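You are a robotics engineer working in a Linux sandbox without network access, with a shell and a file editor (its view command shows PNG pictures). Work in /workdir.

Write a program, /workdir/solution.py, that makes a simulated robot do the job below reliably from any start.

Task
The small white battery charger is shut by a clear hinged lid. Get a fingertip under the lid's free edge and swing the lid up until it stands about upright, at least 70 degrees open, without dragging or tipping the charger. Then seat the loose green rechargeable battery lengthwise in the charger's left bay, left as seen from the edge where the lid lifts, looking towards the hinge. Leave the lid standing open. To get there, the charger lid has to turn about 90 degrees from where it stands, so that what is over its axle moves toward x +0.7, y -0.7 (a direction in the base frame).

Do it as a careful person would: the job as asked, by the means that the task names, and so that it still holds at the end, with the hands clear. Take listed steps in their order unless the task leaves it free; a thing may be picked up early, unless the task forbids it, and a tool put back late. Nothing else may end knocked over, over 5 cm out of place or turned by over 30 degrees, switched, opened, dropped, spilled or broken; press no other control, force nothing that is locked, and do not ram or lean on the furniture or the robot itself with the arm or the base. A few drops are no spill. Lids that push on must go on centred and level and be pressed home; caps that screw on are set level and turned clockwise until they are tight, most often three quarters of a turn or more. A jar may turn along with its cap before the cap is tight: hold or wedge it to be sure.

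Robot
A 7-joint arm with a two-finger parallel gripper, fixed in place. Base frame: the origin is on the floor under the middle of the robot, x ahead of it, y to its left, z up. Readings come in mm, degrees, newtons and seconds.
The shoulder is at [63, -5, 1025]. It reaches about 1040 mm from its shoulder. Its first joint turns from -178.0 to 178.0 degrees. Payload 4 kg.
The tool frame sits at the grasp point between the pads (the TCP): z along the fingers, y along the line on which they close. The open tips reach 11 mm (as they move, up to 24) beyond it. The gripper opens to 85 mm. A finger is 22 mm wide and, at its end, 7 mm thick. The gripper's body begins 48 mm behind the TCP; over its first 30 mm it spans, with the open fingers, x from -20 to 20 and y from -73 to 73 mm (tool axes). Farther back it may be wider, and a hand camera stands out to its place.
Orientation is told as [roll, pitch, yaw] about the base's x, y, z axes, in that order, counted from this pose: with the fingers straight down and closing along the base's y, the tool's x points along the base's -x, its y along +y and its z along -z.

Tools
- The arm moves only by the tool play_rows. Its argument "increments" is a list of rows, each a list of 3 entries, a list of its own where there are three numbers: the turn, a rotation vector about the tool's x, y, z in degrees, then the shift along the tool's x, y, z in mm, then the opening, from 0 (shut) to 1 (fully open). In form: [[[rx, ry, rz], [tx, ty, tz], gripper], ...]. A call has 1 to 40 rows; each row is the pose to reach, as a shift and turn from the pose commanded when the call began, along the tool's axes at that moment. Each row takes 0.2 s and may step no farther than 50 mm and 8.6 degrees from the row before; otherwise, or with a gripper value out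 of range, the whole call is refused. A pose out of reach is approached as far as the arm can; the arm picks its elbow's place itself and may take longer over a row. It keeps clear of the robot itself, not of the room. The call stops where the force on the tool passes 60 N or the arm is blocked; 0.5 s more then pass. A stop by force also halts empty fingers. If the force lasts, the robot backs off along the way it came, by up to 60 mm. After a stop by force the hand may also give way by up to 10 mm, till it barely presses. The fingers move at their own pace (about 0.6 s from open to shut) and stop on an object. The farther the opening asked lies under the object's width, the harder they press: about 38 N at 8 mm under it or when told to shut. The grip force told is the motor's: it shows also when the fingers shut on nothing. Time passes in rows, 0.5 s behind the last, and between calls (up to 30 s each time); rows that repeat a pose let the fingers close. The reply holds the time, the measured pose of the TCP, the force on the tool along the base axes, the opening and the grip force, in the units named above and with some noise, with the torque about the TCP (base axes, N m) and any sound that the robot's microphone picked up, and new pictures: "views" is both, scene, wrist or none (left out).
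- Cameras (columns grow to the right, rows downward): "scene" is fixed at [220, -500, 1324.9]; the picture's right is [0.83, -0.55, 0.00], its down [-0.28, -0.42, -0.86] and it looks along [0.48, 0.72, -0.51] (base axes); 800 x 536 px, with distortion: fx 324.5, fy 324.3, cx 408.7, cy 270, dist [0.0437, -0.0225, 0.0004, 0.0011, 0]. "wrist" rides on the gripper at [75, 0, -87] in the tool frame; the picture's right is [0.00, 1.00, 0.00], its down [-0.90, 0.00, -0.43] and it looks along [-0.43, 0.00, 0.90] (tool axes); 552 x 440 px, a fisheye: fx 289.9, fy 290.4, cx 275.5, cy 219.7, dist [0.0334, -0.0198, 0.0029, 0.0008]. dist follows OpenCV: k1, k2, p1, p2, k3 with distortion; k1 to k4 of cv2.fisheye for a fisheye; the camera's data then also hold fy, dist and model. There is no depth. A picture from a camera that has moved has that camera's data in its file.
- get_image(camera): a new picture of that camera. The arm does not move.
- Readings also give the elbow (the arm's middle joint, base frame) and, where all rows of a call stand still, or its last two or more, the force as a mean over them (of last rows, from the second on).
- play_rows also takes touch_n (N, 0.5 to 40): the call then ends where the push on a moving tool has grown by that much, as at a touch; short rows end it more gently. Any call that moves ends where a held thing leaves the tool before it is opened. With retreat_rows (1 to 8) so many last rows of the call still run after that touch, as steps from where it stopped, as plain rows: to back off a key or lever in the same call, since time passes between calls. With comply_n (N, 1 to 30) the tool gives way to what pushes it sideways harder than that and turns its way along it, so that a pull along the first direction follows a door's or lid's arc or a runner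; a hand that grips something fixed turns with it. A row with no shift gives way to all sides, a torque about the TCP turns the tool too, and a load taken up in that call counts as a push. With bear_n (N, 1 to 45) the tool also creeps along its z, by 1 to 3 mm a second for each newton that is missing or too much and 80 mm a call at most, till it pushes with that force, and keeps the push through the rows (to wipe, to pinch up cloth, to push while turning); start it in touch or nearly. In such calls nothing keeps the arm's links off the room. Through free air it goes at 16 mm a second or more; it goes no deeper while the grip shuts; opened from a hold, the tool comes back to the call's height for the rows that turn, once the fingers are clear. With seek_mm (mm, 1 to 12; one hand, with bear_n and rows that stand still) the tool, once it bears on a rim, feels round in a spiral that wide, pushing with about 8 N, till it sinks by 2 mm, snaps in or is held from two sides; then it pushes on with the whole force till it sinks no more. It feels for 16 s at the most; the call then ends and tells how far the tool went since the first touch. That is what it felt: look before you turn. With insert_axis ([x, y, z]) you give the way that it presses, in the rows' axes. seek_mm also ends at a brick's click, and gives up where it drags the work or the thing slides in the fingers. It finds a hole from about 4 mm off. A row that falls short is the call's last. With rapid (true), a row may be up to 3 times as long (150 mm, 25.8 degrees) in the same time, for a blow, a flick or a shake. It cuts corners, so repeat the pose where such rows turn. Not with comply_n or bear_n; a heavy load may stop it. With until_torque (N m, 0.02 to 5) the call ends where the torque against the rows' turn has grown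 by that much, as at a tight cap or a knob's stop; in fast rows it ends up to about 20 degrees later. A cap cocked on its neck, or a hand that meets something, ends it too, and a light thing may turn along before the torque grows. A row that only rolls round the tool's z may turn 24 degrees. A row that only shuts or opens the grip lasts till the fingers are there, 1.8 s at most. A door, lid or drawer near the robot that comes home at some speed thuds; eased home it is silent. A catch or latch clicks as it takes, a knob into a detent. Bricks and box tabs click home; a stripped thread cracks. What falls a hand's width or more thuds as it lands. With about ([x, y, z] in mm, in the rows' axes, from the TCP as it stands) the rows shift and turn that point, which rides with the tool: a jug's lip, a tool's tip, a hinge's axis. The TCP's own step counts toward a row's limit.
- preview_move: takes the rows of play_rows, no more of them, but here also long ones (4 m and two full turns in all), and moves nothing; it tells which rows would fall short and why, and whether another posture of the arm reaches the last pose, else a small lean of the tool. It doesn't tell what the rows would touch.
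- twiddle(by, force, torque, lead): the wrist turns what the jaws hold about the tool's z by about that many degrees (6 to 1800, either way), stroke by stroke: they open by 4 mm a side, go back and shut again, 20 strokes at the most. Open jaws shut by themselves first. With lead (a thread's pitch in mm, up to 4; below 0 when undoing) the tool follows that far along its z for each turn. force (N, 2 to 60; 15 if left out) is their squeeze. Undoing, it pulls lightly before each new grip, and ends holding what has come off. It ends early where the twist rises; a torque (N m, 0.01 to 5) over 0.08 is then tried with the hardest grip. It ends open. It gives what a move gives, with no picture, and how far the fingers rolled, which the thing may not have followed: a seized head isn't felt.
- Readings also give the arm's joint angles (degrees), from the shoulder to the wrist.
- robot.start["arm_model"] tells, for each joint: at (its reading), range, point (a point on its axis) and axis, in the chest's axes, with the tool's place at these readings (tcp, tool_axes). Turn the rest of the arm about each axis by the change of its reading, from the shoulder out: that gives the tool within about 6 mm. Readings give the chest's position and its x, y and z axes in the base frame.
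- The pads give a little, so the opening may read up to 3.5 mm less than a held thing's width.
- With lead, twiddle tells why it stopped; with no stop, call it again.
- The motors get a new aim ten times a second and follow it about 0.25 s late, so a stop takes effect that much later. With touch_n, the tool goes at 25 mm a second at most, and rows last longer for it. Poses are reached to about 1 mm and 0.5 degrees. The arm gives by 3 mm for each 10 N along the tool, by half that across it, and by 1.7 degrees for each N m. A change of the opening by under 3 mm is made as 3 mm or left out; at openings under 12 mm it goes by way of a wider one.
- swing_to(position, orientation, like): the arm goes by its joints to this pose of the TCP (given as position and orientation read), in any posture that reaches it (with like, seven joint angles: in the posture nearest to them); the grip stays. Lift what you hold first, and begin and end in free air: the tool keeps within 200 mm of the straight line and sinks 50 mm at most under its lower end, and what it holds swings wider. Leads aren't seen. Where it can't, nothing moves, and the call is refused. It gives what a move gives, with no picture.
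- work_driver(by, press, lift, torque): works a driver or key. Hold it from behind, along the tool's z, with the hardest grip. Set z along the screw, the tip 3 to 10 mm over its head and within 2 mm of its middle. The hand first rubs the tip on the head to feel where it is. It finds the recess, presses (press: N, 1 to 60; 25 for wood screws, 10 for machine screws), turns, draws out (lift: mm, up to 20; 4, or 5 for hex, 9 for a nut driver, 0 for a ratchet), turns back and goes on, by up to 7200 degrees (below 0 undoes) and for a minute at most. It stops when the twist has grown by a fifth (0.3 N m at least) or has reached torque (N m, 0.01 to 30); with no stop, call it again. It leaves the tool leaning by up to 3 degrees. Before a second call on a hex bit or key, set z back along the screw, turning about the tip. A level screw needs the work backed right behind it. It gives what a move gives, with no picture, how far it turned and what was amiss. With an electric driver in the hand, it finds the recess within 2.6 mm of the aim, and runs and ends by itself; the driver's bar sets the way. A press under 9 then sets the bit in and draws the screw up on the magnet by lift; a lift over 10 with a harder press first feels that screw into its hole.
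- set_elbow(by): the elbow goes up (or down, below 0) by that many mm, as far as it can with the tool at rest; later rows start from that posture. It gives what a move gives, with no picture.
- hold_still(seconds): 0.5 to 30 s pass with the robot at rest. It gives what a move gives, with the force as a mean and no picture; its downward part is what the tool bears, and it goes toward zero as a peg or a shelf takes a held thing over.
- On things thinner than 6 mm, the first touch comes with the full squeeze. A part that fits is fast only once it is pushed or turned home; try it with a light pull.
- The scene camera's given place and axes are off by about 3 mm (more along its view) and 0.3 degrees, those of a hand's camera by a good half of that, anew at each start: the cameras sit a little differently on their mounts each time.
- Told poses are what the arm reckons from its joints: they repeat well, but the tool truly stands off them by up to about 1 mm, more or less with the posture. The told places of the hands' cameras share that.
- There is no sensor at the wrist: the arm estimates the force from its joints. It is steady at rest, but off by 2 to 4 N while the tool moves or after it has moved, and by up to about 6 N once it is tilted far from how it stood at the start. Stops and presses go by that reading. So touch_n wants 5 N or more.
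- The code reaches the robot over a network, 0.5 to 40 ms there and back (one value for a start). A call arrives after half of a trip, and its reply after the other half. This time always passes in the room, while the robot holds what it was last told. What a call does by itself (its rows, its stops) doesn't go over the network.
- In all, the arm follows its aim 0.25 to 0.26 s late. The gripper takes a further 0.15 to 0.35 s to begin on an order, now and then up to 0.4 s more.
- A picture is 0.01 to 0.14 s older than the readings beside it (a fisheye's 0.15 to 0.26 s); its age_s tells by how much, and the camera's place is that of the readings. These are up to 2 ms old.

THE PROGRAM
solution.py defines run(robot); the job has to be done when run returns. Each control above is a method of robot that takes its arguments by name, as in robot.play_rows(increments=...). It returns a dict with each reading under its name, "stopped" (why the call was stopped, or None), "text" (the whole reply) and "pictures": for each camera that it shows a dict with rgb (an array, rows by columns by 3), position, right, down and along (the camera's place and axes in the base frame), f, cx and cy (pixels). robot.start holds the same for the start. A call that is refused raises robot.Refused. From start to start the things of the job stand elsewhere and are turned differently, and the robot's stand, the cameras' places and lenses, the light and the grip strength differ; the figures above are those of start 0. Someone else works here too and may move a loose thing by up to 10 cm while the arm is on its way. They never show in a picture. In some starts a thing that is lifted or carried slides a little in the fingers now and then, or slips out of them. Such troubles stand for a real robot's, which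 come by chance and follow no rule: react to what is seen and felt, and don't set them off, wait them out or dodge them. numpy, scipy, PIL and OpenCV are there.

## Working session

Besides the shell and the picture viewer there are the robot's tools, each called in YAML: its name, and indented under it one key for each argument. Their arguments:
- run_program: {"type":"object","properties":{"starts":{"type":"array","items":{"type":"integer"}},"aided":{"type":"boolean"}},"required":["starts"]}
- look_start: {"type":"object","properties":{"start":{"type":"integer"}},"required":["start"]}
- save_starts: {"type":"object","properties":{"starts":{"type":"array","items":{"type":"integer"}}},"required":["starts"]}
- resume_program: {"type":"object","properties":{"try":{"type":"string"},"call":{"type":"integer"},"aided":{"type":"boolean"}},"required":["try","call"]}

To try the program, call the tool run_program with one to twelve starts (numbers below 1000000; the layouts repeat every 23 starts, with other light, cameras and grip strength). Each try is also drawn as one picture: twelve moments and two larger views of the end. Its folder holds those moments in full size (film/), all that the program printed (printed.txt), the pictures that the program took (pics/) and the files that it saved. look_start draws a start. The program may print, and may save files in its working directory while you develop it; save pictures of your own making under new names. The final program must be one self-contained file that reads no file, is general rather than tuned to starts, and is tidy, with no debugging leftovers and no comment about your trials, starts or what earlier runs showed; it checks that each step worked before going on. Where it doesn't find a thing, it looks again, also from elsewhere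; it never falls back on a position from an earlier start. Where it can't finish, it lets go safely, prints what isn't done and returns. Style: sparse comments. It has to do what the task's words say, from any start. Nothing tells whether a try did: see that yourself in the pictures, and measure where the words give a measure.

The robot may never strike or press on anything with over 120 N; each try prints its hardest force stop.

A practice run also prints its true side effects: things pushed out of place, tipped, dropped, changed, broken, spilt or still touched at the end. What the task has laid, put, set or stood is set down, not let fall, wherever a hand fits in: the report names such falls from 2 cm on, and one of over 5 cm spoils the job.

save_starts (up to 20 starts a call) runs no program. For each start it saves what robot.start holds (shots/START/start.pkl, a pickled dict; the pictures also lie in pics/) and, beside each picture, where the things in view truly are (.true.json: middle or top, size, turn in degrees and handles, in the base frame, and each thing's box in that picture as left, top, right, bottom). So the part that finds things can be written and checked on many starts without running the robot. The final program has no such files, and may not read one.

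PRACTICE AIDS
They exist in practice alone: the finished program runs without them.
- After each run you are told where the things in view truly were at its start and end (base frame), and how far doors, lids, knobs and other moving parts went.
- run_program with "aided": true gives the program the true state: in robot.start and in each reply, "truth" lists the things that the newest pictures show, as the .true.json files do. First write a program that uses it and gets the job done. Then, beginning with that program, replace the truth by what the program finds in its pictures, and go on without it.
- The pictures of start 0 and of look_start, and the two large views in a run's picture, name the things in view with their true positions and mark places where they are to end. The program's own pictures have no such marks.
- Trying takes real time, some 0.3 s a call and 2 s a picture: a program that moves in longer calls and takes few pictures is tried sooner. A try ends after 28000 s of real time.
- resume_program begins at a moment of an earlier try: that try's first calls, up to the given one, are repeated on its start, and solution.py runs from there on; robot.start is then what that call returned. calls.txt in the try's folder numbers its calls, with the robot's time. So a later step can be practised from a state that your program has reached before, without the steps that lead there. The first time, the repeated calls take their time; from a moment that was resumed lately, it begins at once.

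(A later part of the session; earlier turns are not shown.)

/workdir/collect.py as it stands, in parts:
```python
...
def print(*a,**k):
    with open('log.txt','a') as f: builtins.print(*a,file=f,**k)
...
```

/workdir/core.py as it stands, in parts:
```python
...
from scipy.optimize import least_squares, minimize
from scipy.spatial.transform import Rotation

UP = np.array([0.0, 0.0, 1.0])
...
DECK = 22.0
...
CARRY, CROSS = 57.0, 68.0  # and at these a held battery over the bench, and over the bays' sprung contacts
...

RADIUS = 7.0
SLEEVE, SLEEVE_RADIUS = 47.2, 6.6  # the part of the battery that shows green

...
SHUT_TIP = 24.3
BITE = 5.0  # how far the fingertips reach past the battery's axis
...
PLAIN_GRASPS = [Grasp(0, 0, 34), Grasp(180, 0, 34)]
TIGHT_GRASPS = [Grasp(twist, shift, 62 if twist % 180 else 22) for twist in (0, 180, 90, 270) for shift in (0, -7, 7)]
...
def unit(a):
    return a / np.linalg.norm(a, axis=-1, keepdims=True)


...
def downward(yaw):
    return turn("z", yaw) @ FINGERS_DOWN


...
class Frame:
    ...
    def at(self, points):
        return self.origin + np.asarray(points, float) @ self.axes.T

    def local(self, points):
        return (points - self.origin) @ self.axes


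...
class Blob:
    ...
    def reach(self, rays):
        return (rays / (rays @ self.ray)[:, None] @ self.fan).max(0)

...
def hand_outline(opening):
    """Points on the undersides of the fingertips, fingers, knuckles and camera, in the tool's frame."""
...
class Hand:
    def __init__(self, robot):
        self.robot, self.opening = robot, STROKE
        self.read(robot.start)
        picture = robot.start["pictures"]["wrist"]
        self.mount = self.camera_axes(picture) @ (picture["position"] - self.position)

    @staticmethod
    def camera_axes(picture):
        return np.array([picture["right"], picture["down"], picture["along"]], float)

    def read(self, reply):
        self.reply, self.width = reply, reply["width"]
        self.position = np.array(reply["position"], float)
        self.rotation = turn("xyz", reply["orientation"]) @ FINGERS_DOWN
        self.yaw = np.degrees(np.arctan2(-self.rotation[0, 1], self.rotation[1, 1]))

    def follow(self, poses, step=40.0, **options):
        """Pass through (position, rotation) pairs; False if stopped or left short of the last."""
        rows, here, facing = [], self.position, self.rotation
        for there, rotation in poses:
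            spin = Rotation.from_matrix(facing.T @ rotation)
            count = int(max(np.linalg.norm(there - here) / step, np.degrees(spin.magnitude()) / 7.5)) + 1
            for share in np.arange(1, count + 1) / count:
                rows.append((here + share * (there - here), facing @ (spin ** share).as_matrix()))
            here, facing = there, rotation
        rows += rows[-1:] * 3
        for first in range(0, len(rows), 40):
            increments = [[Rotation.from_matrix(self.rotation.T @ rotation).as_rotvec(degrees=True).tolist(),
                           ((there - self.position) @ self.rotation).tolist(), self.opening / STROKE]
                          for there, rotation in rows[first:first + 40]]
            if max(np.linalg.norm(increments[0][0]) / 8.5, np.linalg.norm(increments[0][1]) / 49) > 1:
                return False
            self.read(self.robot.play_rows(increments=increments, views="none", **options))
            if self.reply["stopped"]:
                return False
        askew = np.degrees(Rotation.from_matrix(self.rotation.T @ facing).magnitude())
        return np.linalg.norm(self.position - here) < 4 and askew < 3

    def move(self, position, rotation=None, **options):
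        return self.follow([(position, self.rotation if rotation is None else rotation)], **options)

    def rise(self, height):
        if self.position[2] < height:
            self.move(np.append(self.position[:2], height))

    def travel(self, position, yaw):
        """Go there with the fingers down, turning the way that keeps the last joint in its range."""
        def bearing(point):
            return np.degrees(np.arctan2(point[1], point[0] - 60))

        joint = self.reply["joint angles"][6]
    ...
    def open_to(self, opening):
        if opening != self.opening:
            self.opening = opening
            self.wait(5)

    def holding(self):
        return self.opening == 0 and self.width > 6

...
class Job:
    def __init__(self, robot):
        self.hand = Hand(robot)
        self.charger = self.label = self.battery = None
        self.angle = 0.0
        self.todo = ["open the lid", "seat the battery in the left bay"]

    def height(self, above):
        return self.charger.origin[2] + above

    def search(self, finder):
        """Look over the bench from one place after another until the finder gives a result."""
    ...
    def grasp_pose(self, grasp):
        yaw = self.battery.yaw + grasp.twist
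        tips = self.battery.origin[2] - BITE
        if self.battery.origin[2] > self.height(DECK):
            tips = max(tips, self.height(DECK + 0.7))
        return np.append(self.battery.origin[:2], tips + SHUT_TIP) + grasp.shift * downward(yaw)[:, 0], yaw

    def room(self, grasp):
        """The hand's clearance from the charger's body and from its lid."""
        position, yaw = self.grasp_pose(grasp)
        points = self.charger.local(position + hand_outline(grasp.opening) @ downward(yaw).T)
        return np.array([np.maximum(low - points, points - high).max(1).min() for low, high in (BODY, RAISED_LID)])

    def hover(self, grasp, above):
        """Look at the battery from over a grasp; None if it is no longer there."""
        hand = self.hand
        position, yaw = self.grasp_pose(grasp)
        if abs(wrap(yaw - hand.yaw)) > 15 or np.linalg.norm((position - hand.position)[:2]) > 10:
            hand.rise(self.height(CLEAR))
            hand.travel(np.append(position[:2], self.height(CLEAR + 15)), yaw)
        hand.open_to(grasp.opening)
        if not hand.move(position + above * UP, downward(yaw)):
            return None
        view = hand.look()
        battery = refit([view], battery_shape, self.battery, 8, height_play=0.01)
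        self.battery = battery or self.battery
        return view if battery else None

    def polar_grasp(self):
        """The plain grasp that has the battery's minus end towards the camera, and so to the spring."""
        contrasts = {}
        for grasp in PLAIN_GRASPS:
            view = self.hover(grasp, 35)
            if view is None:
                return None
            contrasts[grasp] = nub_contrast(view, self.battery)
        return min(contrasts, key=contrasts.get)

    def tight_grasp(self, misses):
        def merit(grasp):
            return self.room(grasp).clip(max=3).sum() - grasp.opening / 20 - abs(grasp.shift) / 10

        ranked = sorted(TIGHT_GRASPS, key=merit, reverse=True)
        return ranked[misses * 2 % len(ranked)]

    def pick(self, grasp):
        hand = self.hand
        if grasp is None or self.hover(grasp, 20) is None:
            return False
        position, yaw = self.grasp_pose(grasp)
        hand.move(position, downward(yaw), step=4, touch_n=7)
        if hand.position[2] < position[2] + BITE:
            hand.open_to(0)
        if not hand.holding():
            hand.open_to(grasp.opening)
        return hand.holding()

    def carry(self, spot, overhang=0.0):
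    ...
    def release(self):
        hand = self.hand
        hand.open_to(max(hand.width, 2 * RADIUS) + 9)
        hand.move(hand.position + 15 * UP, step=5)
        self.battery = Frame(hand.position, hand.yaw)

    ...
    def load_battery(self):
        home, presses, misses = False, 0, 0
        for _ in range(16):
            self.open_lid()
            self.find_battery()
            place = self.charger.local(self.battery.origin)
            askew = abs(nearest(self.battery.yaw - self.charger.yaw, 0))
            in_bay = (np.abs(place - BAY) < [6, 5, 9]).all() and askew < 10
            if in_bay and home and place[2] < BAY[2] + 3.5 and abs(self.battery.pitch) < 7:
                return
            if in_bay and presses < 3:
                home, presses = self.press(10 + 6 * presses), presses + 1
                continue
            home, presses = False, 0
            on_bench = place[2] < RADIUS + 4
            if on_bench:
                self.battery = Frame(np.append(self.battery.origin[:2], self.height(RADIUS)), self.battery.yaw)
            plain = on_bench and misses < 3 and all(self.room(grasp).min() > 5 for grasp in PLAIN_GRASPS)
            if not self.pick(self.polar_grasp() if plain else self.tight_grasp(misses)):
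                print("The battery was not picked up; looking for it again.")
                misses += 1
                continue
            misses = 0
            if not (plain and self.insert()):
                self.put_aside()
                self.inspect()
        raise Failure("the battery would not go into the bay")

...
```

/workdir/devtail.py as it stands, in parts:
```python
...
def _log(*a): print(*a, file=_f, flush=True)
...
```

```bash
cd /workdir && python3 - <<'E'
s=open('core.py').read()
def rep(a,b):
    global s
    assert s.count(a)==1,a
    s=s.replace(a,b)
rep('''RADIUS = 7.0
''','''LENGTH, RADIUS = 50.0, 7.0
''')
rep('''        self.angle = 0.0
        self.todo''','''        self.angle = 0.0
        self.misses = []  # where the fingertips stood in grasps that failed
        self.todo''')
rep('''    def hover(self, grasp, above):''','''    def fingertips(self, grasp):
        position, yaw = self.grasp_pose(grasp)
        return position + np.outer([-0.5, 0.5], downward(yaw)[:, 1]) * grasp.opening

    def doubt(self, grasp):
        """How much a grasp resembles those that failed: 1 for each that it repeats."""
        return sum(max(0, 1 - cdist(self.fingertips(grasp), miss).min() / 20) for miss in self.misses)

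    def hover(self, grasp, above):''')
rep('''    def tight_grasp(self, misses):
        def merit(grasp):
            return self.room(grasp).clip(max=3).sum() - grasp.opening / 20 - abs(grasp.shift) / 10

        ranked = sorted(TIGHT_GRASPS, key=merit, reverse=True)
        return ranked[misses * 2 % len(ranked)]

    def pick(self, grasp):
        hand = self.hand
        if grasp is None or self.hover(grasp, 20) is None:
            return False
''','''    def tight_grasp(self):
        def merit(grasp):
            slimness = -grasp.opening / 20 - abs(grasp.shift) / 10
            return self.room(grasp).clip(max=3).sum() + slimness - 4 * self.doubt(grasp)

        return max(TIGHT_GRASPS, key=merit)

    def pick(self, grasp, on_bench):
        hand = self.hand
        if grasp is None or self.hover(grasp, 24) is None:
            return False
''')
rep('''        if not hand.holding():
            hand.open_to(grasp.opening)
        return hand.holding()
''','''        caught_more = on_bench and hand.width > (LENGTH if grasp.twist % 180 else 2 * RADIUS) + 1.2
        if caught_more or not hand.holding():
            hand.open_to(grasp.opening)
        return hand.holding()
''')
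rep('''        home, presses, misses = False, 0, 0
''','''        home, presses = False, 0
''')
rep('''            plain = on_bench and misses < 3 and all(self.room(grasp).min() > 5 for grasp in PLAIN_GRASPS)
            if not self.pick(self.polar_grasp() if plain else self.tight_grasp(misses)):
                print("The battery was not picked up; looking for it again.")
                misses += 1
                continue
            misses = 0
''','''            plain = on_bench and all(self.room(each).min() > 5 and self.doubt(each) < 0.5 for each in PLAIN_GRASPS)
            grasp = self.polar_grasp() if plain else self.tight_grasp()
            if not self.pick(grasp, on_bench):
                print("The battery was not picked up; looking for it again.")
                self.misses.append(self.fingertips(grasp or PLAIN_GRASPS[0]))
                continue
            self.misses.clear()
''')
rep('''from scipy.spatial.transform import Rotation
''','''from scipy.spatial.distance import cdist
from scipy.spatial.transform import Rotation
''')
open('core.py','w').write(s)
E
awk 'length>120' core.py
cat > tray.py <<'E'

# lay the battery beside the tray wall, or by the cord, instead of inserting it
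_n = [0]; _ins = Job.insert
def _layer(self):
    if _n[0] >= 3: return _ins(self)
    _n[0] += 1
    hand = self.hand
    rng = np.random.default_rng(int(_S[0]['pictures']['wrist']['rgb'].sum()) + _n[0])
    kind = (_n[0] + int(_S[0]['pictures']['wrist']['rgb'].sum())) % 3
    if kind == 0:   # parallel to the front wall, pushed against it
        spot, yaw, push = [-105, rng.uniform(200, 280)], 90, rng.uniform(20, 27)
    elif kind == 1:  # pointing at the front wall
        spot, yaw, push = [-125, rng.uniform(200, 280)], rng.uniform(-25, 25), rng.uniform(22, 29)
    else:  # by the cord
        spot, yaw, push = [rng.uniform(-50, -35), rng.uniform(85, 125)], rng.uniform(-90, 90), 0
    hand.rise(self.height(CARRY))
    if kind < 2:
        hand.travel(self.charger.at([*spot, CARRY]), self.charger.yaw + yaw)
        hand.move(self.charger.at([*spot, 27]), step=5)
        self.release()
        # shove it with the shut fingers
        hand.rise(self.height(60)); back = 7 if kind == 0 else 25
        hand.open_to(0); hand.move(self.charger.at([spot[0] - back - 20, spot[1], 60]), downward(self.charger.yaw + (90 if kind == 0 else 0)) if kind else None)
        hand.move(self.charger.at([spot[0] - back - 20, spot[1], 28]), step=5)
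        hand.move(self.charger.at([spot[0] - back - (7 if kind == 0 else 11) + push, spot[1], 28]), step=1.5)
        hand.move(self.charger.at([spot[0] - back - 20, spot[1], 28]), step=5)
        self.battery = Frame(self.charger.at([-85, spot[1], 7]), 0)
    else:
        hand.travel(self.charger.at([*spot, CARRY]), self.charger.yaw + yaw)
        hand.move(self.charger.at([*spot, 27]), step=3, touch_n=6)
        self.release()
    _log('DROP kind', kind, np.round(spot), round(yaw), round(push))
    return False
Job.insert = _layer
E
cat core.py devtail.py tray.py > solution.py; python3 -c "import ast;ast.parse(open('solution.py').read())"
```

```text
(no output)
```

run_program:
  starts: [11,15,19,2]
  aided: true

```text
start 11: the program ran to its end; ended at 497 s after 242 calls; force stops 0; side effects: none; picture: runs/024_start11/film.png
truly, at the start (base frame, mm): charger lid middle [685.0, -56.0, 772.0], turned to -0.0 degrees (shut 0.0, open 105.0); rechargeable battery middle [694.0, 141.0, 747.0], turned -120.0 degrees; first charger bay top [699.0, -44.0, 754.0], turned -135.0 degrees; long socket rail switch middle [606.0, -167.0, 784.0], turned to 12.0 degrees (shut -12.0, open 12.0); charger plug middle [659.0, -221.0, 791.0], turned -135.0 degrees
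truly, at the end (base frame, mm): charger lid middle [715.0, -86.0, 808.0], turned to 96.6 degrees (shut 0.0, open 105.0); rechargeable battery middle [699.0, -45.0, 761.0], turned -45.0 degrees; first charger bay top [699.0, -44.0, 754.0], turned -135.0 degrees; battery charger middle [683.0, -54.0, 754.0], turned -135.0 degrees; charger cord middle [694.0, -175.0, 793.0]; soldering iron middle [841.0, -120.0, 776.0], turned -45.0 degrees; long socket rail switch middle [606.0, -167.0, 784.0], turned to 12.0 degrees (shut -12.0, open 12.0); charger plug middle [659.0, -221.0, 791.0], turned -135.0 degrees; iron cord middle [854.0, -41.0, 748.0]; alkaline battery middle [815.0, 99.0, 751.0], turned -45.0 degrees; iron rest middle [843.0, -121.0, 761.0], turned -135.0 degrees; alkaline battery middle [839.0, 114.0, 751.0], turned -45.0 degrees; fan rotor middle [831.0, -240.0, 820.0], turned to -0.0 degrees (shut 0.0, open 360.0); fan switch middle [798.0, -213.0, 755.0], turned to -12.0 degrees (shut -12.0, open 12.0); fume fan middle [832.0, -243.0, 805.0], turned -170.0 degrees; blue battery tray middle [855.0, 136.0, 751.0], turned -136.0 degrees
truly, parts that move: charger lid turns from 0 (shut) to 105 (open) degrees: -0 at the start, -0 to 96.6 on the way, 96.6 at the end; long socket rail switch turns from -12 (shut) to 12 (open) degrees: 12 at the start, 12 to 12 on the way, 12 at the end; fan rotor turns from 0 (shut) to 360 (open) degrees: -0 at the start, -0 to -0 on the way, -0 at the end; fan switch turns from -12 (shut) to 12 (open) degrees: -12 at the start, -12 to -12 on the way, -12 at the end; sprung charger contact slides from 0 (shut) to 3 (open) mm: -0 at the start, -0 to 0.4 on the way, -0 at the end; test wheel turns from 0 (shut) to 360 (open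) degrees: -0 at the start, -0 to -0 on the way, -0 at the end; tester plunger slides from 0 (shut) to 8 (open) mm: -0 at the start, -0 to -0 on the way, -0 at the end
The battery was not picked up; looking for it again.
The battery was not picked up; looking for it again.
The battery was not picked up; looking for it again.
The battery was not picked up; looking for it again.
Done: the battery is seated and the lid stands 96 degrees open.

start 15: the program ran to its end; ended at 447 s after 276 calls; force stops 0; side effects: none; picture: runs/024_start15/film.png
truly, at the start (base frame, mm): charger lid middle [685.0, -127.0, 772.0], turned to -0.0 degrees (shut 0.0, open 105.0); rechargeable battery middle [689.0, 126.0, 747.0], turned 80.0 degrees; first charger bay top [699.0, -114.0, 754.0], turned -135.0 degrees
truly, at the end (base frame, mm): charger lid middle [715.0, -156.0, 808.0], turned to 96.3 degrees (shut 0.0, open 105.0); rechargeable battery middle [802.0, 134.0, 747.0], turned -45.0 degrees; first charger bay top [699.0, -114.0, 754.0], turned -135.0 degrees; alkaline battery middle [837.0, 44.0, 751.0], turned -45.0 degrees; blue battery tray middle [852.0, 67.0, 751.0], turned -135.0 degrees; alkaline battery middle [814.0, 29.0, 751.0], turned -45.0 degrees; battery tester middle [997.0, 184.0, 753.0], turned -135.0 degrees; sprung charger contact middle [681.0, -96.0, 760.0], slid to -0.0 (shut 0.0, open 3.0); test wheel middle [1010.0, 13.0, 790.0], turned to -0.0 degrees (shut 0.0, open 360.0); iron cord middle [854.0, -112.0, 748.0]; practice board middle [933.0, -71.0, 744.0], turned -127.0 degrees; tester plunger middle [1027.0, 214.0, 759.0], slid to -0.0 (shut 0.0, open 8.0); battery charger middle [682.0, -124.0, 754.0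], turned -135.0 degrees; sprung charger contact middle [655.0, -122.0, 760.0], slid to -0.0 (shut 0.0, open 3.0); motor test rig middle [1043.0, 18.0, 770.0], turned -135.0 degrees; soldering iron middle [841.0, -191.0, 776.0], turned -45.0 degrees
truly, parts that move: charger lid turns from 0 (shut) to 105 (open) degrees: -0 at the start, -0 to 96.3 on the way, 96.3 at the end; long socket rail switch turns from -12 (shut) to 12 (open) degrees: 12 at the start, 12 to 12 on the way, 12 at the end; fan switch turns from -12 (shut) to 12 (open) degrees: -12 at the start, -12 to -12 on the way, -12 at the end; fan rotor turns from 0 (shut) to 360 (open) degrees: -0 at the start, -0 to -0 on the way, -0 at the end; test wheel turns from 0 (shut) to 360 (open) degrees: -0 at the start, -0 to -0 on the way, -0 at the end; sprung charger contact slides from 0 (shut) to 3 (open) mm: -0 at the start, -0 to -0 on the way, -0 at the end; tester plunger slides from 0 (shut) to 8 (open) mm: -0 at the start, -0 to -0 on the way, -0 at the end
The battery was not picked up; looking for it again.
The battery was not picked up; looking for it again.
The battery was not picked up; looking for it again.
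The battery was not picked up; looking for it again.
The battery was not picked up; looking for it again.
The battery was not picked up; looking for it again.
The battery was not picked up; looking for it again.
The battery was not picked up; looking for it again.
The battery was not picked up; looking for it again.
The battery was not picked up; looking for it again.
The battery was not picked up; looking for it again.
The battery was not picked up; looking for it again.
The battery was not picked up; looking for it again.
The battery was not picked up; looking for it again.
The battery was not picked up; looking for it again.
Stopped: the battery would not go into the bay. Not done: seat the battery in the left bay.

start 19: the program ran to its end; ended at 425 s after 254 calls; force stops 0; side effects: none; picture: runs/024_start19/film.png
truly, at the start (base frame, mm): charger lid middle [721.0, -91.0, 772.0], turned to -0.0 degrees (shut 0.0, open 105.0); rechargeable battery middle [761.0, 51.0, 747.0], turned -174.0 degrees; first charger bay top [734.0, -79.0, 754.0], turned -135.0 degrees; long socket rail switch middle [641.0, -203.0, 784.0], turned to 12.0 degrees (shut -12.0, open 12.0); charger plug middle [694.0, -256.0, 791.0], turned -135.0 degrees; charger cord middle [729.0, -210.0, 793.0]; battery charger middle [718.0, -88.0, 754.0], turned -135.0 degrees; fan plug middle [759.0, -321.0, 791.0], turned -135.0 degrees; fan cord middle [809.0, -321.0, 811.0]; fan switch middle [833.0, -248.0, 755.0], turned to -12.0 degrees (shut -12.0, open 12.0); soldering iron middle [877.0, -155.0, 776.0], turned -45.0 degrees; fume fan middle [867.0, -278.0, 805.0], turned -170.0 degrees
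truly, at the end (base frame, mm): charger lid middle [750.0, -121.0, 808.0], turned to 97.0 degrees (shut 0.0, open 105.0); rechargeable battery middle [792.0, 120.0, 747.0], turned -122.0 degrees; first charger bay top [734.0, -79.0, 754.0], turned -135.0 degrees; alkaline battery middle [849.0, 65.0, 751.0], turned -45.0 degrees; alkaline battery middle [873.0, 79.0, 751.0], turned -45.0 degrees; blue battery tray middle [887.0, 103.0, 751.0], turned -135.0 degrees; sprung charger contact middle [716.0, -61.0, 760.0], slid to -0.0 (shut 0.0, open 3.0); battery charger middle [718.0, -88.0, 754.0], turned -135.0 degrees; sprung charger contact middle [690.0, -86.0, 760.0], slid to -0.0 (shut 0.0, open 3.0); iron cord middle [890.0, -76.0, 748.0]; practice board middle [969.0, -35.0, 744.0], turned -127.0 degrees; soldering iron middle [877.0, -155.0, 776.0], turned -45.0 degrees; test wheel middle [1046.0, 49.0, 790.0], turned to -0.0 degrees (shut 0.0, open 360.0); battery tester middle [1032.0, 219.0, 753.0], turned -135.0 degrees; iron rest middle [878.0, -156.0, 761.0], turned -135.0 degrees; motor test rig middle [1078.0, 53.0, 770.0], turned -135.0 degrees
truly, parts that move: charger lid turns from 0 (shut) to 105 (open) degrees: -0 at the start, -0 to 97 on the way, 97 at the end; long socket rail switch turns from -12 (shut) to 12 (open) degrees: 12 at the start, 12 to 12 on the way, 12 at the end; fan switch turns from -12 (shut) to 12 (open) degrees: -12 at the start, -12 to -12 on the way, -12 at the end; fan rotor turns from 0 (shut) to 360 (open) degrees: -0 at the start, -0 to -0 on the way, -0 at the end; sprung charger contact slides from 0 (shut) to 3 (open) mm: -0 at the start, -0 to -0 on the way, -0 at the end; test wheel turns from 0 (shut) to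 360 (open) degrees: -0 at the start, -0 to -0 on the way, -0 at the end; tester plunger slides from 0 (shut) to 8 (open) mm: -0 at the start, -0 to -0 on the way, -0 at the end
The battery was not picked up; looking for it again.
The battery was not picked up; looking for it again.
The battery was not picked up; looking for it again.
The battery was not picked up; looking for it again.
The battery was not picked up; looking for it again.
The battery was not picked up; looking for it again.
The battery was not picked up; looking for it again.
The battery was not picked up; looking for it again.
The battery was not picked up; looking for it again.
The battery was not picked up; looking for it again.
The battery was not picked up; looking for it again.
The battery was not picked up; looking for it again.
The battery was not picked up; looking for it again.
The battery was not picked up; looking for it again.
The battery was not picked up; looking for it again.
Stopped: the battery would not go into the bay. Not done: seat the battery in the left bay.

start 2: the program ran to its end; ended at 587 s after 320 calls; force stops 0; side effects: none; picture: runs/024_start2/film.png
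truly, at the start (base frame, mm): charger lid middle [721.0, -91.0, 772.0], turned to -0.0 degrees (shut 0.0, open 105.0); rechargeable battery middle [737.0, 45.0, 747.0], turned 43.0 degrees; first charger bay top [734.0, -79.0, 754.0], turned -135.0 degrees; long socket rail switch middle [641.0, -203.0, 784.0], turned to 12.0 degrees (shut -12.0, open 12.0); charger plug middle [694.0, -256.0, 791.0], turned -135.0 degrees; charger cord middle [729.0, -210.0, 793.0]; fan plug middle [759.0, -321.0, 791.0], turned -135.0 degrees
truly, at the end (base frame, mm): charger lid middle [750.0, -120.0, 808.0], turned to 96.2 degrees (shut 0.0, open 105.0); rechargeable battery middle [804.0, 122.0, 747.0], turned 72.0 degrees; first charger bay top [734.0, -79.0, 754.0], turned -135.0 degrees; alkaline battery middle [849.0, 64.0, 751.0], turned -45.0 degrees; alkaline battery middle [873.0, 79.0, 751.0], turned -45.0 degrees; blue battery tray middle [887.0, 103.0, 751.0], turned -135.0 degrees; sprung charger contact middle [716.0, -61.0, 760.0], slid to -0.0 (shut 0.0, open 3.0); battery charger middle [718.0, -88.0, 754.0], turned -135.0 degrees; sprung charger contact middle [690.0, -86.0, 760.0], slid to -0.0 (shut 0.0, open 3.0); iron cord middle [890.0, -76.0, 748.0]; practice board middle [969.0, -35.0, 744.0], turned -127.0 degrees; soldering iron middle [877.0, -155.0, 776.0], turned -45.0 degrees; test wheel middle [1046.0, 49.0, 790.0], turned to -0.0 degrees (shut 0.0, open 360.0); battery tester middle [1032.0, 219.0, 753.0], turned -135.0 degrees; iron rest middle [878.0, -156.0, 761.0], turned -135.0 degrees; motor test rig middle [1078.0, 53.0, 770.0], turned -135.0 degrees
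truly, parts that move: charger lid turns from 0 (shut) to 105 (open) degrees: -0 at the start, -0 to 96.2 on the way, 96.2 at the end; long socket rail switch turns from -12 (shut) to 12 (open) degrees: 12 at the start, 12 to 12 on the way, 12 at the end; fan switch turns from -12 (shut) to 12 (open) degrees: -12 at the start, -12 to -12 on the way, -12 at the end; fan rotor turns from 0 (shut) to 360 (open) degrees: -0 at the start, -0 to -0 on the way, -0 at the end; sprung charger contact slides from 0 (shut) to 3 (open) mm: -0 at the start, -0 to -0 on the way, -0 at the end; test wheel turns from 0 (shut) to 360 (open) degrees: -0 at the start, -0 to -0 on the way, -0 at the end; tester plunger slides from 0 (shut) to 8 (open) mm: -0 at the start, -0 to -0 on the way, -0 at the end
The battery was not picked up; looking for it again.
The battery was not picked up; looking for it again.
The battery was not picked up; looking for it again.
The battery was not picked up; looking for it again.
The battery was not picked up; looking for it again.
The battery was not picked up; looking for it again.
The battery was not picked up; looking for it again.
The battery was not picked up; looking for it again.
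The battery was not picked up; looking for it again.
The battery was not picked up; looking for it again.
The battery was not picked up; looking for it again.
The battery was not picked up; looking for it again.
Stopped: the battery would not go into the bay. Not done: seat the battery in the left bay.
```

```bash
cd /workdir && cat > summ3.py <<'E'
import sys,glob,re
for d in sorted(glob.glob(f'runs/{sys.argv[1]}_*')):
    L=open(d+'/log.txt').read().splitlines(); print(d); bat=''
    for i,l in enumerate(L):
        m=re.search(r'bat \[.*yaw \S+',l)
        if m: bat=m.group(0)
        if l.startswith('DROP'): print(l)
        elif re.match(r'   => (tight|polar)_grasp',l): g=re.sub(r'Grasp|twist=|shift=|opening=|_grasp','',l[6:])
        elif 'pick.move' in l: mv=re.search(r'\[.*?\]',l).group(0)+(' T' if 'stopped' in l else '')+' F'+l.split(' F ')[1].split(']')[0].split(',')[-1]; w=re.findall(r' w([0-9.]+)',L[i+1])
        elif l.startswith('   => pick'): print('  ',g,bat,'|',locals().get('mv'),locals().get('w'),l[11:]); mv=w=None
E
python3 summ3.py 024
```

```text
runs/024_start11
   polar (0, 0) bat [-128.7  145.7    7. ] yaw -120.0 | [-129.9  144.7   26.7] F 1.6 ['14.0'] True
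DROP kind 2 [-44. 101.] 4 0
   polar (0, 0) bat [-41.7 101.1   7. ] yaw -41.0 | [-43.  100.8  26. ] F 1.5 ['14.0'] True
DROP kind 0 [-105.  223.] 90 21
   polar None bat [-79.9 221.3   7. ] yaw 44.0 | None None False
   tight (90, 0) bat [-79.9 221.3   7. ] yaw 44.0 | None None False
   tight (0, 0) bat [-79.9 221.3   7. ] yaw 44.0 | None None False
   tight (0, -7) bat [-79.9 221.3   7. ] yaw 44.0 | None None False
   tight (270, 7) bat [-79.9 221.3   7. ] yaw 44.0 | [-92.2 220.4  30.8] F -1.4 ['49.9'] True
   polar (180, 0) bat [-120.2   18.4    7. ] yaw 47.0 | [-120.4   18.4   26.2] F 1.2 ['14.0'] True
DROP kind 1 [-125.  279.] 22 28
   polar (0, 0) bat [-125.9  236.2    7. ] yaw -67.0 | [-127.9  235.5   26.5] F -1.4 ['14.0'] True
runs/024_start15
   polar None bat [-253.2  195.2    7. ] yaw -28.0 | None None False
   polar (0, 0) bat [-253.2  195.2    7. ] yaw -28.0 | [-255.1  191.7   25.9] F 1.0 ['14.0'] True
DROP kind 1 [-125.  267.] -6 26
   polar None bat [-97.6 267.3   7. ] yaw -45.0 | None None False
   tight (90, 0) bat [-97.6 267.3   7. ] yaw -45.0 | None None False
   tight (0, -7) bat [-97.6 267.3   7. ] yaw -45.0 | None None False
   tight (0, 7) bat [-97.6 267.3   7. ] yaw -45.0 | None None False
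   tight (90, 7) bat [-97.6 267.3   7. ] yaw -45.0 | None None False
   tight (270, 7) bat [-97.6 267.3   7. ] yaw -45.0 | None None False
   tight (0, -7) bat [-97.6 267.3   7. ] yaw -45.0 | None None False
   tight (0, 7) bat [-97.6 267.3   7. ] yaw -45.0 | None None False
   tight (90, 7) bat [-97.6 267.3   7. ] yaw -45.0 | None None False
   tight (270, 7) bat [-97.6 267.3   7. ] yaw -45.0 | None None False
   tight (0, 7) bat [-97.6 267.3   7. ] yaw -45.0 | None None False
   tight (0, -7) bat [-97.6 267.3   7. ] yaw -45.0 | None None False
   tight (90, -7) bat [-97.6 267.3   7. ] yaw -45.0 | None None False
   tight (90, 7) bat [-97.6 267.3   7. ] yaw -45.0 | None None False
runs/024_start19
   polar (180, 0) bat [-67.9 128.7   7. ] yaw -174.0 | [-66.8 129.7  26.1] F -0.4 ['14.1'] True
DROP kind 1 [-125.  263.] -17 23
   polar None bat [-94.8 199.4   7. ] yaw -122.0 | None None False
   tight (90, 0) bat [-94.8 199.4   7. ] yaw -122.0 | None None False
   tight (0, 0) bat [-94.8 199.4   7. ] yaw -122.0 | None None False
   tight (90, 7) bat [-94.8 199.4   7. ] yaw -122.0 | [-101.9  196.9   37.8] F -0.6 [] False
   tight (0, 7) bat [-94.8 199.4   7. ] yaw -122.0 | None None False
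   tight (90, -7) bat [-94.8 199.4   7. ] yaw -122.0 | None None False
   tight (0, -7) bat [-94.8 199.4   7. ] yaw -122.0 | [-94.5 191.6  50.5] F -0.4 [] False
   tight (0, -7) bat [-94.8 199.4   7. ] yaw -122.0 | [-94.5 191.7  46.1] F -0.3 [] False
   tight (90, 7) bat [-94.8 199.4   7. ] yaw -122.0 | [-102.6  197.1   37.9] F -1.2 [] False
   tight (0, 7) bat [-94.8 199.4   7. ] yaw -122.0 | None None False
   tight (90, -7) bat [-94.8 199.4   7. ] yaw -122.0 | None None False
   tight (90, 7) bat [-94.8 199.4   7. ] yaw -122.0 | [-101.4  197.5   35.9] F -0.4 [] False
   tight (0, 7) bat [-94.8 199.4   7. ] yaw -122.0 | None None False
   tight (0, -7) bat [-94.8 199.4   7. ] yaw -122.0 | [-94.3 191.1  49.9] F -2.6 [] False
   tight (90, -7) bat [-94.8 199.4   7. ] yaw -122.0 | None None False
runs/024_start2
   polar (0, 0) bat [-80.6 107.5   7. ] yaw 43.0 | [-81.1 107.6  25.8] F 1.6 ['14.1'] True
DROP kind 1 [-125.  262.] 6 26
   polar None bat [-112.4  204.4    7. ] yaw -150.0 | None None False
   tight (90, 0) bat [-112.4  204.4    7. ] yaw -150.0 | [-112.7  204.    34.2] F 1.9 [] False
   tight (0, 7) bat [-112.4  204.4    7. ] yaw -150.0 | [-114.   197.8   26.4] F 0.2 ['14.1'] True
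   polar None bat [-105.4  115.3    7. ] yaw 146.0 | None None False
   polar (180, 0) bat [-105.4  115.3    7. ] yaw 146.0 | [-105.6  117.2   26. ] F 0.9 ['14.1'] True
DROP kind 2 [-45. 111.] -56 0
   polar (0, 0) bat [-46. 111.   7.] yaw -102.0 | [-46.1 112.3  26.5] F 1.1 ['14.1'] True
DROP kind 0 [-105.  206.] 90 25
   polar None bat [-87.7 209.3   7. ] yaw 72.0 | None None False
   tight (90, 0) bat [-87.7 209.3   7. ] yaw 72.0 | None None False
   tight (0, -7) bat [-87.7 209.3   7. ] yaw 72.0 | None None False
   tight (0, 7) bat [-87.7 209.3   7. ] yaw 72.0 | None None False
   tight (90, 7) bat [-87.7 209.3   7. ] yaw 72.0 | None None False
   tight (90, -7) bat [-87.7 209.3   7. ] yaw 72.0 | None None False
   tight (0, -7) bat [-87.7 209.3   7. ] yaw 72.0 | None None False
   tight (0, 7) bat [-87.7 209.3   7. ] yaw 72.0 | None None False
   tight (90, -7) bat [-87.7 209.3   7. ] yaw 72.0 | None None False
```

```bash
cd /workdir && grep -n -A52 "DROP kind 1" runs/024_start15/log.txt | cut -c1-230 | tail -38; echo; grep -n -m2 -B6 -A2 "pick.move" runs/024_start19/log.txt | tail -9 | cut -c1-260
```

```text
113-167 search.look_twice.travel [-130.1    2.3  258.6] y-44.8 w85.2 F [0.6, 0.4, -0.2]   
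114-168 look_twice.look.wait [-129.9    2.4  258.5] y-44.8 w85.2 F [0.5, 0.4, -0.3]   PIC25 lid 96.3 piv [711.0, -153.0] bat [-97.6 267.3   7. ] yaw -45.0 tilt 135
115-170 search.look_twice.travel [-131.2   82.5  259.5] y-44.9 w85.2 F [1.1, 0.0, -0.6]   
116-171 look_twice.look.wait [-131.2   82.5  259.7] y-44.9 w85.2 F [1.0, -0.1, -0.5]   PIC26 lid 96.3 piv [711.0, -153.0] bat [-97.6 267.3   7. ] yaw -45.0 tilt 135
117-   => fit ('[800.5 133.7 746.7] loc [-99.2 265.3   6.2] yaw -45.5 pitch -0.6', np.float64(0.22))
118-173 look_down.look_twice.travel [-101.1  226.2  131.6] y-45.7 w85.2 F [0.8, 0.7, 0.0]   
119-174 look_twice.look.wait [-101.3  226.2  132.1] y-45.7 w85.2 F [0.8, 1.0, 0.0]   PIC27 lid 96.3 piv [711.0, -153.0] bat [-97.6 267.3   7. ] yaw -45.0 tilt 135
120-176 look_down.look_twice.travel [-101.6  227.7  131.4] y-45.7 w85.2 F [1.0, 0.8, 0.2]   
121-176 look_twice.look.wait [-101.7  227.8  131.4] y-45.7 w85.2 F [0.8, 0.8, 0.3]   PIC28 lid 96.3 piv [711.0, -153.0] bat [-97.6 267.3   7. ] yaw -45.0 tilt 135
122-   => fit ('[800.7 134.3 747.2] loc [-99.3 265.8   6.7] yaw -45.3 pitch -1.0', np.float64(0.22))
123-178 polar_grasp.hover.travel [-102.5  229.1  131.4] y-45.3 w85.2 F [0.5, 0.7, -0.2]   
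124-180 hover.open_to.wait [-102.5  229.1  131.5] y-45.3 w33.5 F [0.5, 0.6, -0.3]   
125-183 polar_grasp.hover.move [-102.7  236.6  113.8] y-45.3 w33.5 F [1.6, 0.4, 0.5]   
126-   => polar_grasp None
127-   => pick False
128-184 look_down.rise.move [-103.5  236.   122.8] y-45.3 w33.5 F [1.6, 0.1, -0.7]   
129-186 look_down.open_to.wait [-103.5  236.   122.8] y-45.3 w85.2 F [1.5, -0.2, -0.5]   
130-187 look_down.look_twice.travel [-103.5  236.   122.8] y-45.3 w85.2 F [1.5, 0.1, -0.7]   
131-188 look_twice.look.wait [-103.5  236.   122.8] y-45.3 w85.2 F [1.6, 0.0, -0.6]   PIC29 lid 96.3 piv [711.0, -153.0] bat [-97.6 267.3   7. ] yaw -45.0 tilt 135
132-190 look_down.look_twice.travel [-104.3  236.8  122.9] y-45.4 w85.2 F [1.1, -0.1, -0.4]   
133-190 look_twice.look.wait [-104.3  236.8  122.9] y-45.4 w85.2 F [1.3, -0.1, -0.4]   PIC30 lid 96.3 piv [711.0, -153.0] bat [-97.6 267.3   7. ] yaw -45.0 tilt 135
134-192 search.rise.move [-104.8  235.2  141.7] y-45.4 w85.2 F [1.1, 1.4, -0.3]   
135-195 search.look_twice.travel [-130.4    2.8  258.9] y-45.0 w85.2 F [0.6, -0.9, 0.9]   
136-196 look_twice.look.wait [-130.4    2.8  258.8] y-45.0 w85.2 F [0.7, -0.8, 0.8]   PIC31 lid 96.3 piv [711.0, -153.0] bat [-97.6 267.3   7. ] yaw -45.0 tilt 135
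137-198 search.look_twice.travel [-131.2   82.9  259.9] y-45.1 w85.2 F [0.2, -0.8, 0.2]   
138-199 look_twice.look.wait [-131.3   82.8  260. ] y-45.1 w85.2 F [0.2, -0.8, 0.2]   PIC32 lid 96.3 piv [711.0, -153.0] bat [-97.6 267.3   7. ] yaw -45.0 tilt 135
139-   => fit ('[801.7 134.2 744.9] loc [-98.6 266.5   4.3] yaw -46.1 pitch -2.0', np.float64(0.21))
140-202 look_down.look_twice.travel [-101.2  228.4  131.2] y-45.2 w85.2 F [0.2, -0.5, 0.2]   
141-202 look_twice.look.wait [-101.1  228.3  131.5] y-45.2 w85.2 F [0.2, -0.2, 0.1]   PIC33 lid 96.3 piv [711.0, -153.0] bat [-97.6 267.3   7. ] yaw -45.0 tilt 135
142-204 look_down.look_twice.travel [-101.7  230.1  130.8] y-45.1 w85.2 F [0.9, -0.6, 0.1]   
143-205 look_twice.look.wait [-101.7  230.1  131. ] y-45.2 w85.2 F [0.9, -0.4, -0.1]   PIC34 lid 96.3 piv [711.0, -153.0] bat [-97.6 267.3   7. ] yaw -45.0 tilt 135
144-   => fit ('[800.6 134.3 747.5] loc [-99.4 265.8   7. ] yaw -45.4 pitch -0.7', np.float64(0.24))
145-   => tight_grasp (90, 0)
146-207 pick.hover.travel [-103.1  231.6  131.5] y-72.1 w85.2 F [0.7, 0.4, -0.4]   
147-209 hover.open_to.wait [-103.4  231.9  131.5] y-72.1 w62.5 F [1.0, 0.5, -0.7]   
148-212 pick.hover.move [-103.3  240.7  105.4] y-35.7 w62.5 F [0.4, 0.1, 0.2]   
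149-   => pick False
150-214 look_down.rise.move [-104.2  239.1  122.2] y-35.6 w62.5 F [0.8, -0.6, 0.7]   

137-201 hover.rise.move [-95.6 178.4 125.7] y-44.4 w85.1 F [-0.2, 1.2, -1.3]   
138-202 pick.hover.travel [-97.6 179.9 127.8] y-41.9 w85.1 F [0.3, -0.1, -2.5]   
139-204 hover.open_to.wait [-97.6 179.9 127.7] y-41.9 w61.9 F [0.2, 0.0, -2.5]   
140-206 pick.hover.move [-102.7  196.9   50. ] y-28.3 w61.9 F [0.2, 0.3, -1.7]   
141-207 hover.look.wait [-102.7  196.9   50.1] y-28.3 w61.9 F [0.2, 0.3, -1.6]   PIC28 lid 97.0 piv [747.0, -117.0] bat [-94.8 199.4   7. ] yaw -122.0 tilt 31
142-   => fit ('[791.6 121.1 747.3] loc [-94.  200.7   7. ] yaw -121.7 pitch 0.0', np.float64(0.44))
143:208 load_battery.pick.move [-101.9  196.9   37.8] y-29.6 w61.9 F [0.1, 1.5, -0.6]   
144-   => pick False
145-209 look_down.rise.move [-103.1  195.6   75.2] y-30.1 w61.9 F [-0.3, 0.1, -1.3]   
```

```bash
cd /workdir && cat > t13.py <<'E'
import glob,re,numpy as np
from core import Frame
for f in sorted(glob.glob('runs/*/log.txt')):
    prev=None
    for l in open(f):
        if 'pick.open_to' in l or 'pick True' in l or 'DROP' in l: break
        m=re.search(r'piv \[(.*?)\] bat \[(.*?)\]',l)
        if not m: continue
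        piv=np.array(eval(m.group(1))); b=np.array(m.group(2).split(),float)
        C = Frame(np.r_[piv - 41 * np.array([1, -1]) / 2 ** .5, 740], -45); p=C.at(b)[:2]
        if prev is not None and np.linalg.norm(p-prev)>15:
            print(f[5:-8], int(f[:-8].split('start')[1])%23, prev.round(), p.round(), 'move',round(np.linalg.norm(p-prev)), 'reach', round(np.linalg.norm(prev-[63,-5])), '->', round(np.linalg.norm(p-[63,-5])), b[:2].round())
        prev=p
E
python3 t13.py; python3 - <<'E'
import pickle,numpy as np
s=pickle.load(open('/workdir/shots/0/start.pkl','rb')); m=s['arm_model']; print(m)
E
```

```text
012_start202 18 [532.  29.] [491.  77.] move 63 reach 470 -> 436 [-277.   57.]
012_start205 21 [651. -18.] [712. -15.] move 61 reach 588 -> 649 [-57.  98.]
013_start212 5 [701.   4.] [717.  92.] move 89 reach 638 -> 661 [-129.  177.]
013_start215 8 [512.  50.] [467. 100.] move 67 reach 452 -> 417 [-310.   56.]
016_start221 14 [612. 230.] [553. 212.] move 62 reach 597 -> 536 [-279.   96.]
016_start240 10 [681.  94.] [676. 146.] move 52 reach 626 -> 631 [-196.  136.]
018_start311 12 [577. 103.] [542.  58.] move 57 reach 525 -> 483 [-228.   29.]
022_start324 2 [737.  45.] [679.  29.] move 60 reach 676 -> 617 [-110.   55.]
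022_start326 4 [518.   5.] [456.  15.] move 63 reach 455 -> 394 [-258.  -12.]
024_start15 15 [689. 126.] [641. 193.] move 83 reach 640 -> 611 [-253.  195.]
{'at': [29.76, 15.73, -12.91, 98.45, 3.76, 66.23, 136.23], 'range': [[-175.0, 175.0], [-126.0, 126.0], [-175.0, 175.0], [2.0, 145.0], [-175.0, 175.0], [-117.0, 117.0], [-175.0, 175.0]], 'point': [[60.0, 0.0, -128.4], [62.7, -4.7, 0.0], [115.3, 18.1, 202.5], [160.6, 51.1, 405.4], [294.2, 187.7, 321.8], [364.1, 254.9, 279.1], [363.9, 255.1, 111.7]], 'axis': [[0.0, 0.0, 1.0], [-0.4963, 0.8682, 0.0], [-0.2354, -0.1346, -0.9625], [-0.6705, 0.7394, 0.0606], [-0.6613, -0.6327, 0.4029], [-0.6911, 0.7228, 0.0006], [0.0003, -0.0006, 1.0]], 'slides': [False, False, False, False, False, False, False], 'tcp': [363.9, 255.2, -30.4], 'tool_axes': [[-1.0, 0.0009, 0.0003], [0.0009, 1.0, 0.0006], [-0.0003, 0.0006, -1.0]]}
```

```bash
cd /workdir && python3 - <<'E'
import pickle,numpy as np
for k in (0,3,7,12,19):
    s=pickle.load(open(f'/workdir/shots/{k}/start.pkl','rb')); m=s['arm_model']; P=np.array(m['point'])
    print(s['chest position'],s['chest axes'][0],P[0],P[1],np.linalg.norm(P[3]-P[1]).round(1),np.linalg.norm(P[5]-P[3]).round(1),np.linalg.norm(P[5]-m['tcp']).round(1))
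print(list(s))
E
grep -n "grasp_pose\|downward\|hand.yaw\|self.yaw" core.py
```

```text
[-0.1, 0.1, 1024.8] [1.0, 0.0002, 0.0] [  60.     0.  -128.4] [62.7 -4.7  0. ] 420.8 314.5 309.5
[-0.1, -0.0, 1024.7] [1.0, 0.0002, 0.0] [  60.     0.  -128.4] [63.2 -4.3  0. ] 420.8 314.5 309.5
[0.0, -0.0, 1024.8] [1.0, 0.0002, 0.0] [  60.     0.  -128.4] [60.2 -5.4  0. ] 420.7 314.4 309.5
[-0.0, 0.1, 1024.8] [1.0, 0.0002, 0.0] [  60.     0.  -128.4] [61.6 -5.1  0. ] 420.7 314.4 309.5
[0.1, 0.1, 1024.7] [1.0, 0.0002, 0.0] [  60.     0.  -128.4] [60.7 -5.3  0. ] 420.9 314.4 309.5
['stopped', 'text', 'time_s', 'position', 'orientation', 'contact_force', 'ft_torque', 'width', 'gripper_force', 'joint angles', 'elbow', 'chest position', 'chest axes', 'pictures', 'arm_model']
69:def downward(yaw):
79:        self.origin, self.yaw, self.pitch = np.array(origin, float), yaw, pitch
310:        self.yaw = np.degrees(np.arctan2(-self.rotation[0, 1], self.rotation[1, 1]))
347:        joint += wrap(180 + self.yaw - bearing(self.position) - joint)
350:        return self.follow([(self.position + share * (position - self.position), downward(self.yaw + share * swing))
374:            self.travel(position + downward(yaw)[:, 1] * side * apart, yaw)
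476:        upright = downward(charger.yaw - 90)
528:    def grasp_pose(self, grasp):
533:        return np.append(self.battery.origin[:2], tips + SHUT_TIP) + grasp.shift * downward(yaw)[:, 0], yaw
537:        position, yaw = self.grasp_pose(grasp)
538:        points = self.charger.local(position + hand_outline(grasp.opening) @ downward(yaw).T)
542:        position, yaw = self.grasp_pose(grasp)
543:        return position + np.outer([-0.5, 0.5], downward(yaw)[:, 1]) * grasp.opening
552:        position, yaw = self.grasp_pose(grasp)
553:        if abs(wrap(yaw - hand.yaw)) > 15 or np.linalg.norm((position - hand.position)[:2]) > 10:
557:        if not hand.move(position + above * UP, downward(yaw)):
585:        position, yaw = self.grasp_pose(grasp)
586:        hand.move(position, downward(yaw), step=4, touch_n=7)
602:            self.battery = Frame(hand.position, hand.yaw)
617:            gripped = Frame(hand.position - (SHUT_TIP - BITE) * UP, hand.yaw)
627:        hand.move(self.charger.at([*spot, CARRY]), downward(self.charger.yaw), step=4)
628:        hand.move(self.charger.at([*spot, DECK + 0.8 + SHUT_TIP]), downward(self.charger.yaw), step=2, touch_n=8)
636:        self.battery = Frame(hand.position, hand.yaw)
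655:        hand.move(self.charger.at(top + 14 * UP), downward(self.charger.yaw), step=20)
656:        hand.move(self.charger.at(top - 0.7 * force * UP), downward(self.charger.yaw), step=1.5, touch_n=force)
```

```bash
cd /workdir && python3 - <<'E'
s=open('core.py').read()
def rep(a,b):
    global s
    assert s.count(a)==1,a
    s=s.replace(a,b)
rep('''        self.mount = self.camera_axes(picture) @ (picture["position"] - self.position)
''','''        self.mount = self.camera_axes(picture) @ (picture["position"] - self.position)
        model = robot.start["arm_model"]
        chain = np.array([*model["point"][1::2], model["tcp"]], float)  # shoulder, elbow, wrist, TCP
        upper_arm, forearm, self.length = np.linalg.norm(np.diff(chain, axis=0), axis=1)
        self.shoulder, self.span = robot.start["chest position"] + chain[0], upper_arm + forearm - 10
''')
rep('''    def follow(self, poses, step=40.0, **options):''','''    def lean(self, position):
        """The least outward turn of the down-pointing fingers that brings a position within reach."""
        axis = unit(np.cross(position - self.shoulder, UP))
        for angle in np.arange(0, 30, 0.5):
            lean = Rotation.from_rotvec(angle * axis, degrees=True).as_matrix()
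            if np.linalg.norm(position + self.length * lean @ UP - self.shoulder) < self.span:
                break
        return lean

    def follow(self, poses, step=40.0, **options):''')
rep('''            return np.degrees(np.arctan2(point[1], point[0] - 60))
''','''            x, y, _ = point - self.shoulder
            return np.degrees(np.arctan2(y, x))
''')
rep('''        return self.follow([(self.position + share * (position - self.position), downward(self.yaw + share * swing))
                            for share in shares])
''','''        way = self.position + np.outer(shares, position - self.position)
        return self.follow([(point, self.lean(point) @ downward(self.yaw + share * swing))
                            for point, share in zip(way, shares)])
''')
rep('''        yaw = self.battery.yaw + grasp.twist
        tips = self.battery.origin[2] - BITE
        if self.battery.origin[2] > self.height(DECK):
            tips = max(tips, self.height(DECK + 0.7))
        return np.append(self.battery.origin[:2], tips + SHUT_TIP) + grasp.shift * downward(yaw)[:, 0], yaw
''','''        middle = self.battery.origin
        rotation = self.hand.lean(middle + CROSS * UP) @ downward(self.battery.yaw + grasp.twist)
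        position = middle + rotation @ [grasp.shift, 0, BITE - SHUT_TIP]
        floor = self.height(DECK if middle[2] > self.height(DECK) else 0) + 0.7
        lowest = (position + hand_outline(grasp.opening) @ rotation.T)[:, 2].min()
        return position + max(floor - lowest, 0) * UP, rotation
''')
rep('''        position, yaw = self.grasp_pose(grasp)
        points = self.charger.local(position + hand_outline(grasp.opening) @ downward(yaw).T)
''','''        position, rotation = self.grasp_pose(grasp)
        points = self.charger.local(position + hand_outline(grasp.opening) @ rotation.T)
''')
rep('''        position, yaw = self.grasp_pose(grasp)
        return position + np.outer([-0.5, 0.5], downward(yaw)[:, 1]) * grasp.opening
''','''        position, rotation = self.grasp_pose(grasp)
        return position + np.outer([-0.5, 0.5], rotation[:, 1]) * grasp.opening
''')
rep('''        hand = self.hand
        position, yaw = self.grasp_pose(grasp)
        if abs(wrap''','''        hand, yaw = self.hand, self.battery.yaw + grasp.twist
        position, rotation = self.grasp_pose(grasp)
        if abs(wrap''')
rep('''        if not hand.move(position + above * UP, downward(yaw)):''','''        if not hand.move(position + above * UP, rotation):''')
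rep('''        position, yaw = self.grasp_pose(grasp)
        hand.move(position, downward(yaw), step=4, touch_n=7)
''','''        position, rotation = self.grasp_pose(grasp)
        hand.move(position, rotation, step=4, touch_n=7)
''')
rep('''    def tight_grasp(self):
        def merit(grasp):
            slimness = -grasp.opening / 20 - abs(grasp.shift) / 10
            return self.room(grasp).clip(max=3).sum() + slimness - 4 * self.doubt(grasp)

        return max(TIGHT_GRASPS, key=merit)
''','''    def tight_grasp(self):
        """The grasp that is clear of the charger, deep, slim, central and unlike those that failed."""
        def cost(grasp):
            shape = self.grasp_pose(grasp)[0][2] / 2 + grasp.opening / 20 + abs(grasp.shift) / 10
            return shape + 4 * self.doubt(grasp) - self.room(grasp).clip(max=3).sum()

        return min(TIGHT_GRASPS, key=cost)
''')
rep('''    def polar_grasp(self):''','''    def is_easy(self, grasp):
        upright = self.grasp_pose(grasp)[1][2, 2] < -0.999
        return upright and self.room(grasp).min() > 5 and self.doubt(grasp) < 0.5

    def polar_grasp(self):''')
rep('''all(self.room(each).min() > 5 and self.doubt(each) < 0.5 for each in PLAIN_GRASPS)''','''all(map(self.is_easy, PLAIN_GRASPS))''')
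open('core.py','w').write(s)
E
awk 'length>120' core.py; python3 - <<'E'
import pickle,numpy as np
from core import *
class R: start=pickle.load(open('shots/0/start.pkl','rb'))
j=Job(R); h=j.hand; print(h.shoulder,h.span,h.length)
j.charger=Frame([718,-88,740],-45)
for b in ([761,51],[790,60],[820,40],[850,20]):
  for yaw in (0,45,90):
    j.battery=Frame([*b,747],yaw); g=j.tight_grasp(); p,r=j.grasp_pose(g); print(b,yaw,g,p.round(1),r[:,2].round(2),j.is_easy(PLAIN_GRASPS[0]))
E
cat core.py devtail.py tray.py > solution.py
```

```text
[  62.6   -4.6 1024.8] 725.2509108699319 309.5002100160838
[761, 51] 0 Grasp(twist=0, shift=0, opening=22) [761.   51.  766.3] [ 0.  0. -1.] True
[761, 51] 45 Grasp(twist=0, shift=0, opening=22) [761.   51.  766.3] [ 0.  0. -1.] True
[761, 51] 90 Grasp(twist=0, shift=0, opening=22) [761.   51.  766.3] [ 0.  0. -1.] True
[790, 60] 0 Grasp(twist=0, shift=0, opening=22) [789.2  59.9 766.3] [ 0.04  0.   -1.  ] True
[790, 60] 45 Grasp(twist=0, shift=0, opening=22) [789.2  59.9 766.3] [ 0.04  0.   -1.  ] True
[790, 60] 90 Grasp(twist=0, shift=0, opening=22) [789.2  59.9 766.3] [ 0.04  0.   -1.  ] True
[820, 40] 0 Grasp(twist=0, shift=0, opening=22) [817.5  39.9 766.4] [ 0.13  0.01 -0.99] False
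[820, 40] 45 Grasp(twist=0, shift=0, opening=22) [817.5  39.9 767.4] [ 0.13  0.01 -0.99] False
[820, 40] 90 Grasp(twist=0, shift=0, opening=22) [817.5  39.9 767.2] [ 0.13  0.01 -0.99] False
[850, 20] 0 Grasp(twist=0, shift=0, opening=22) [845.7  19.9 767. ] [ 0.22  0.01 -0.97] False
[850, 20] 45 Grasp(twist=0, shift=0, opening=22) [845.7  19.9 769. ] [ 0.22  0.01 -0.97] False
[850, 20] 90 Grasp(twist=0, shift=0, opening=22) [845.7  19.9 768.5] [ 0.22  0.01 -0.97] False
```

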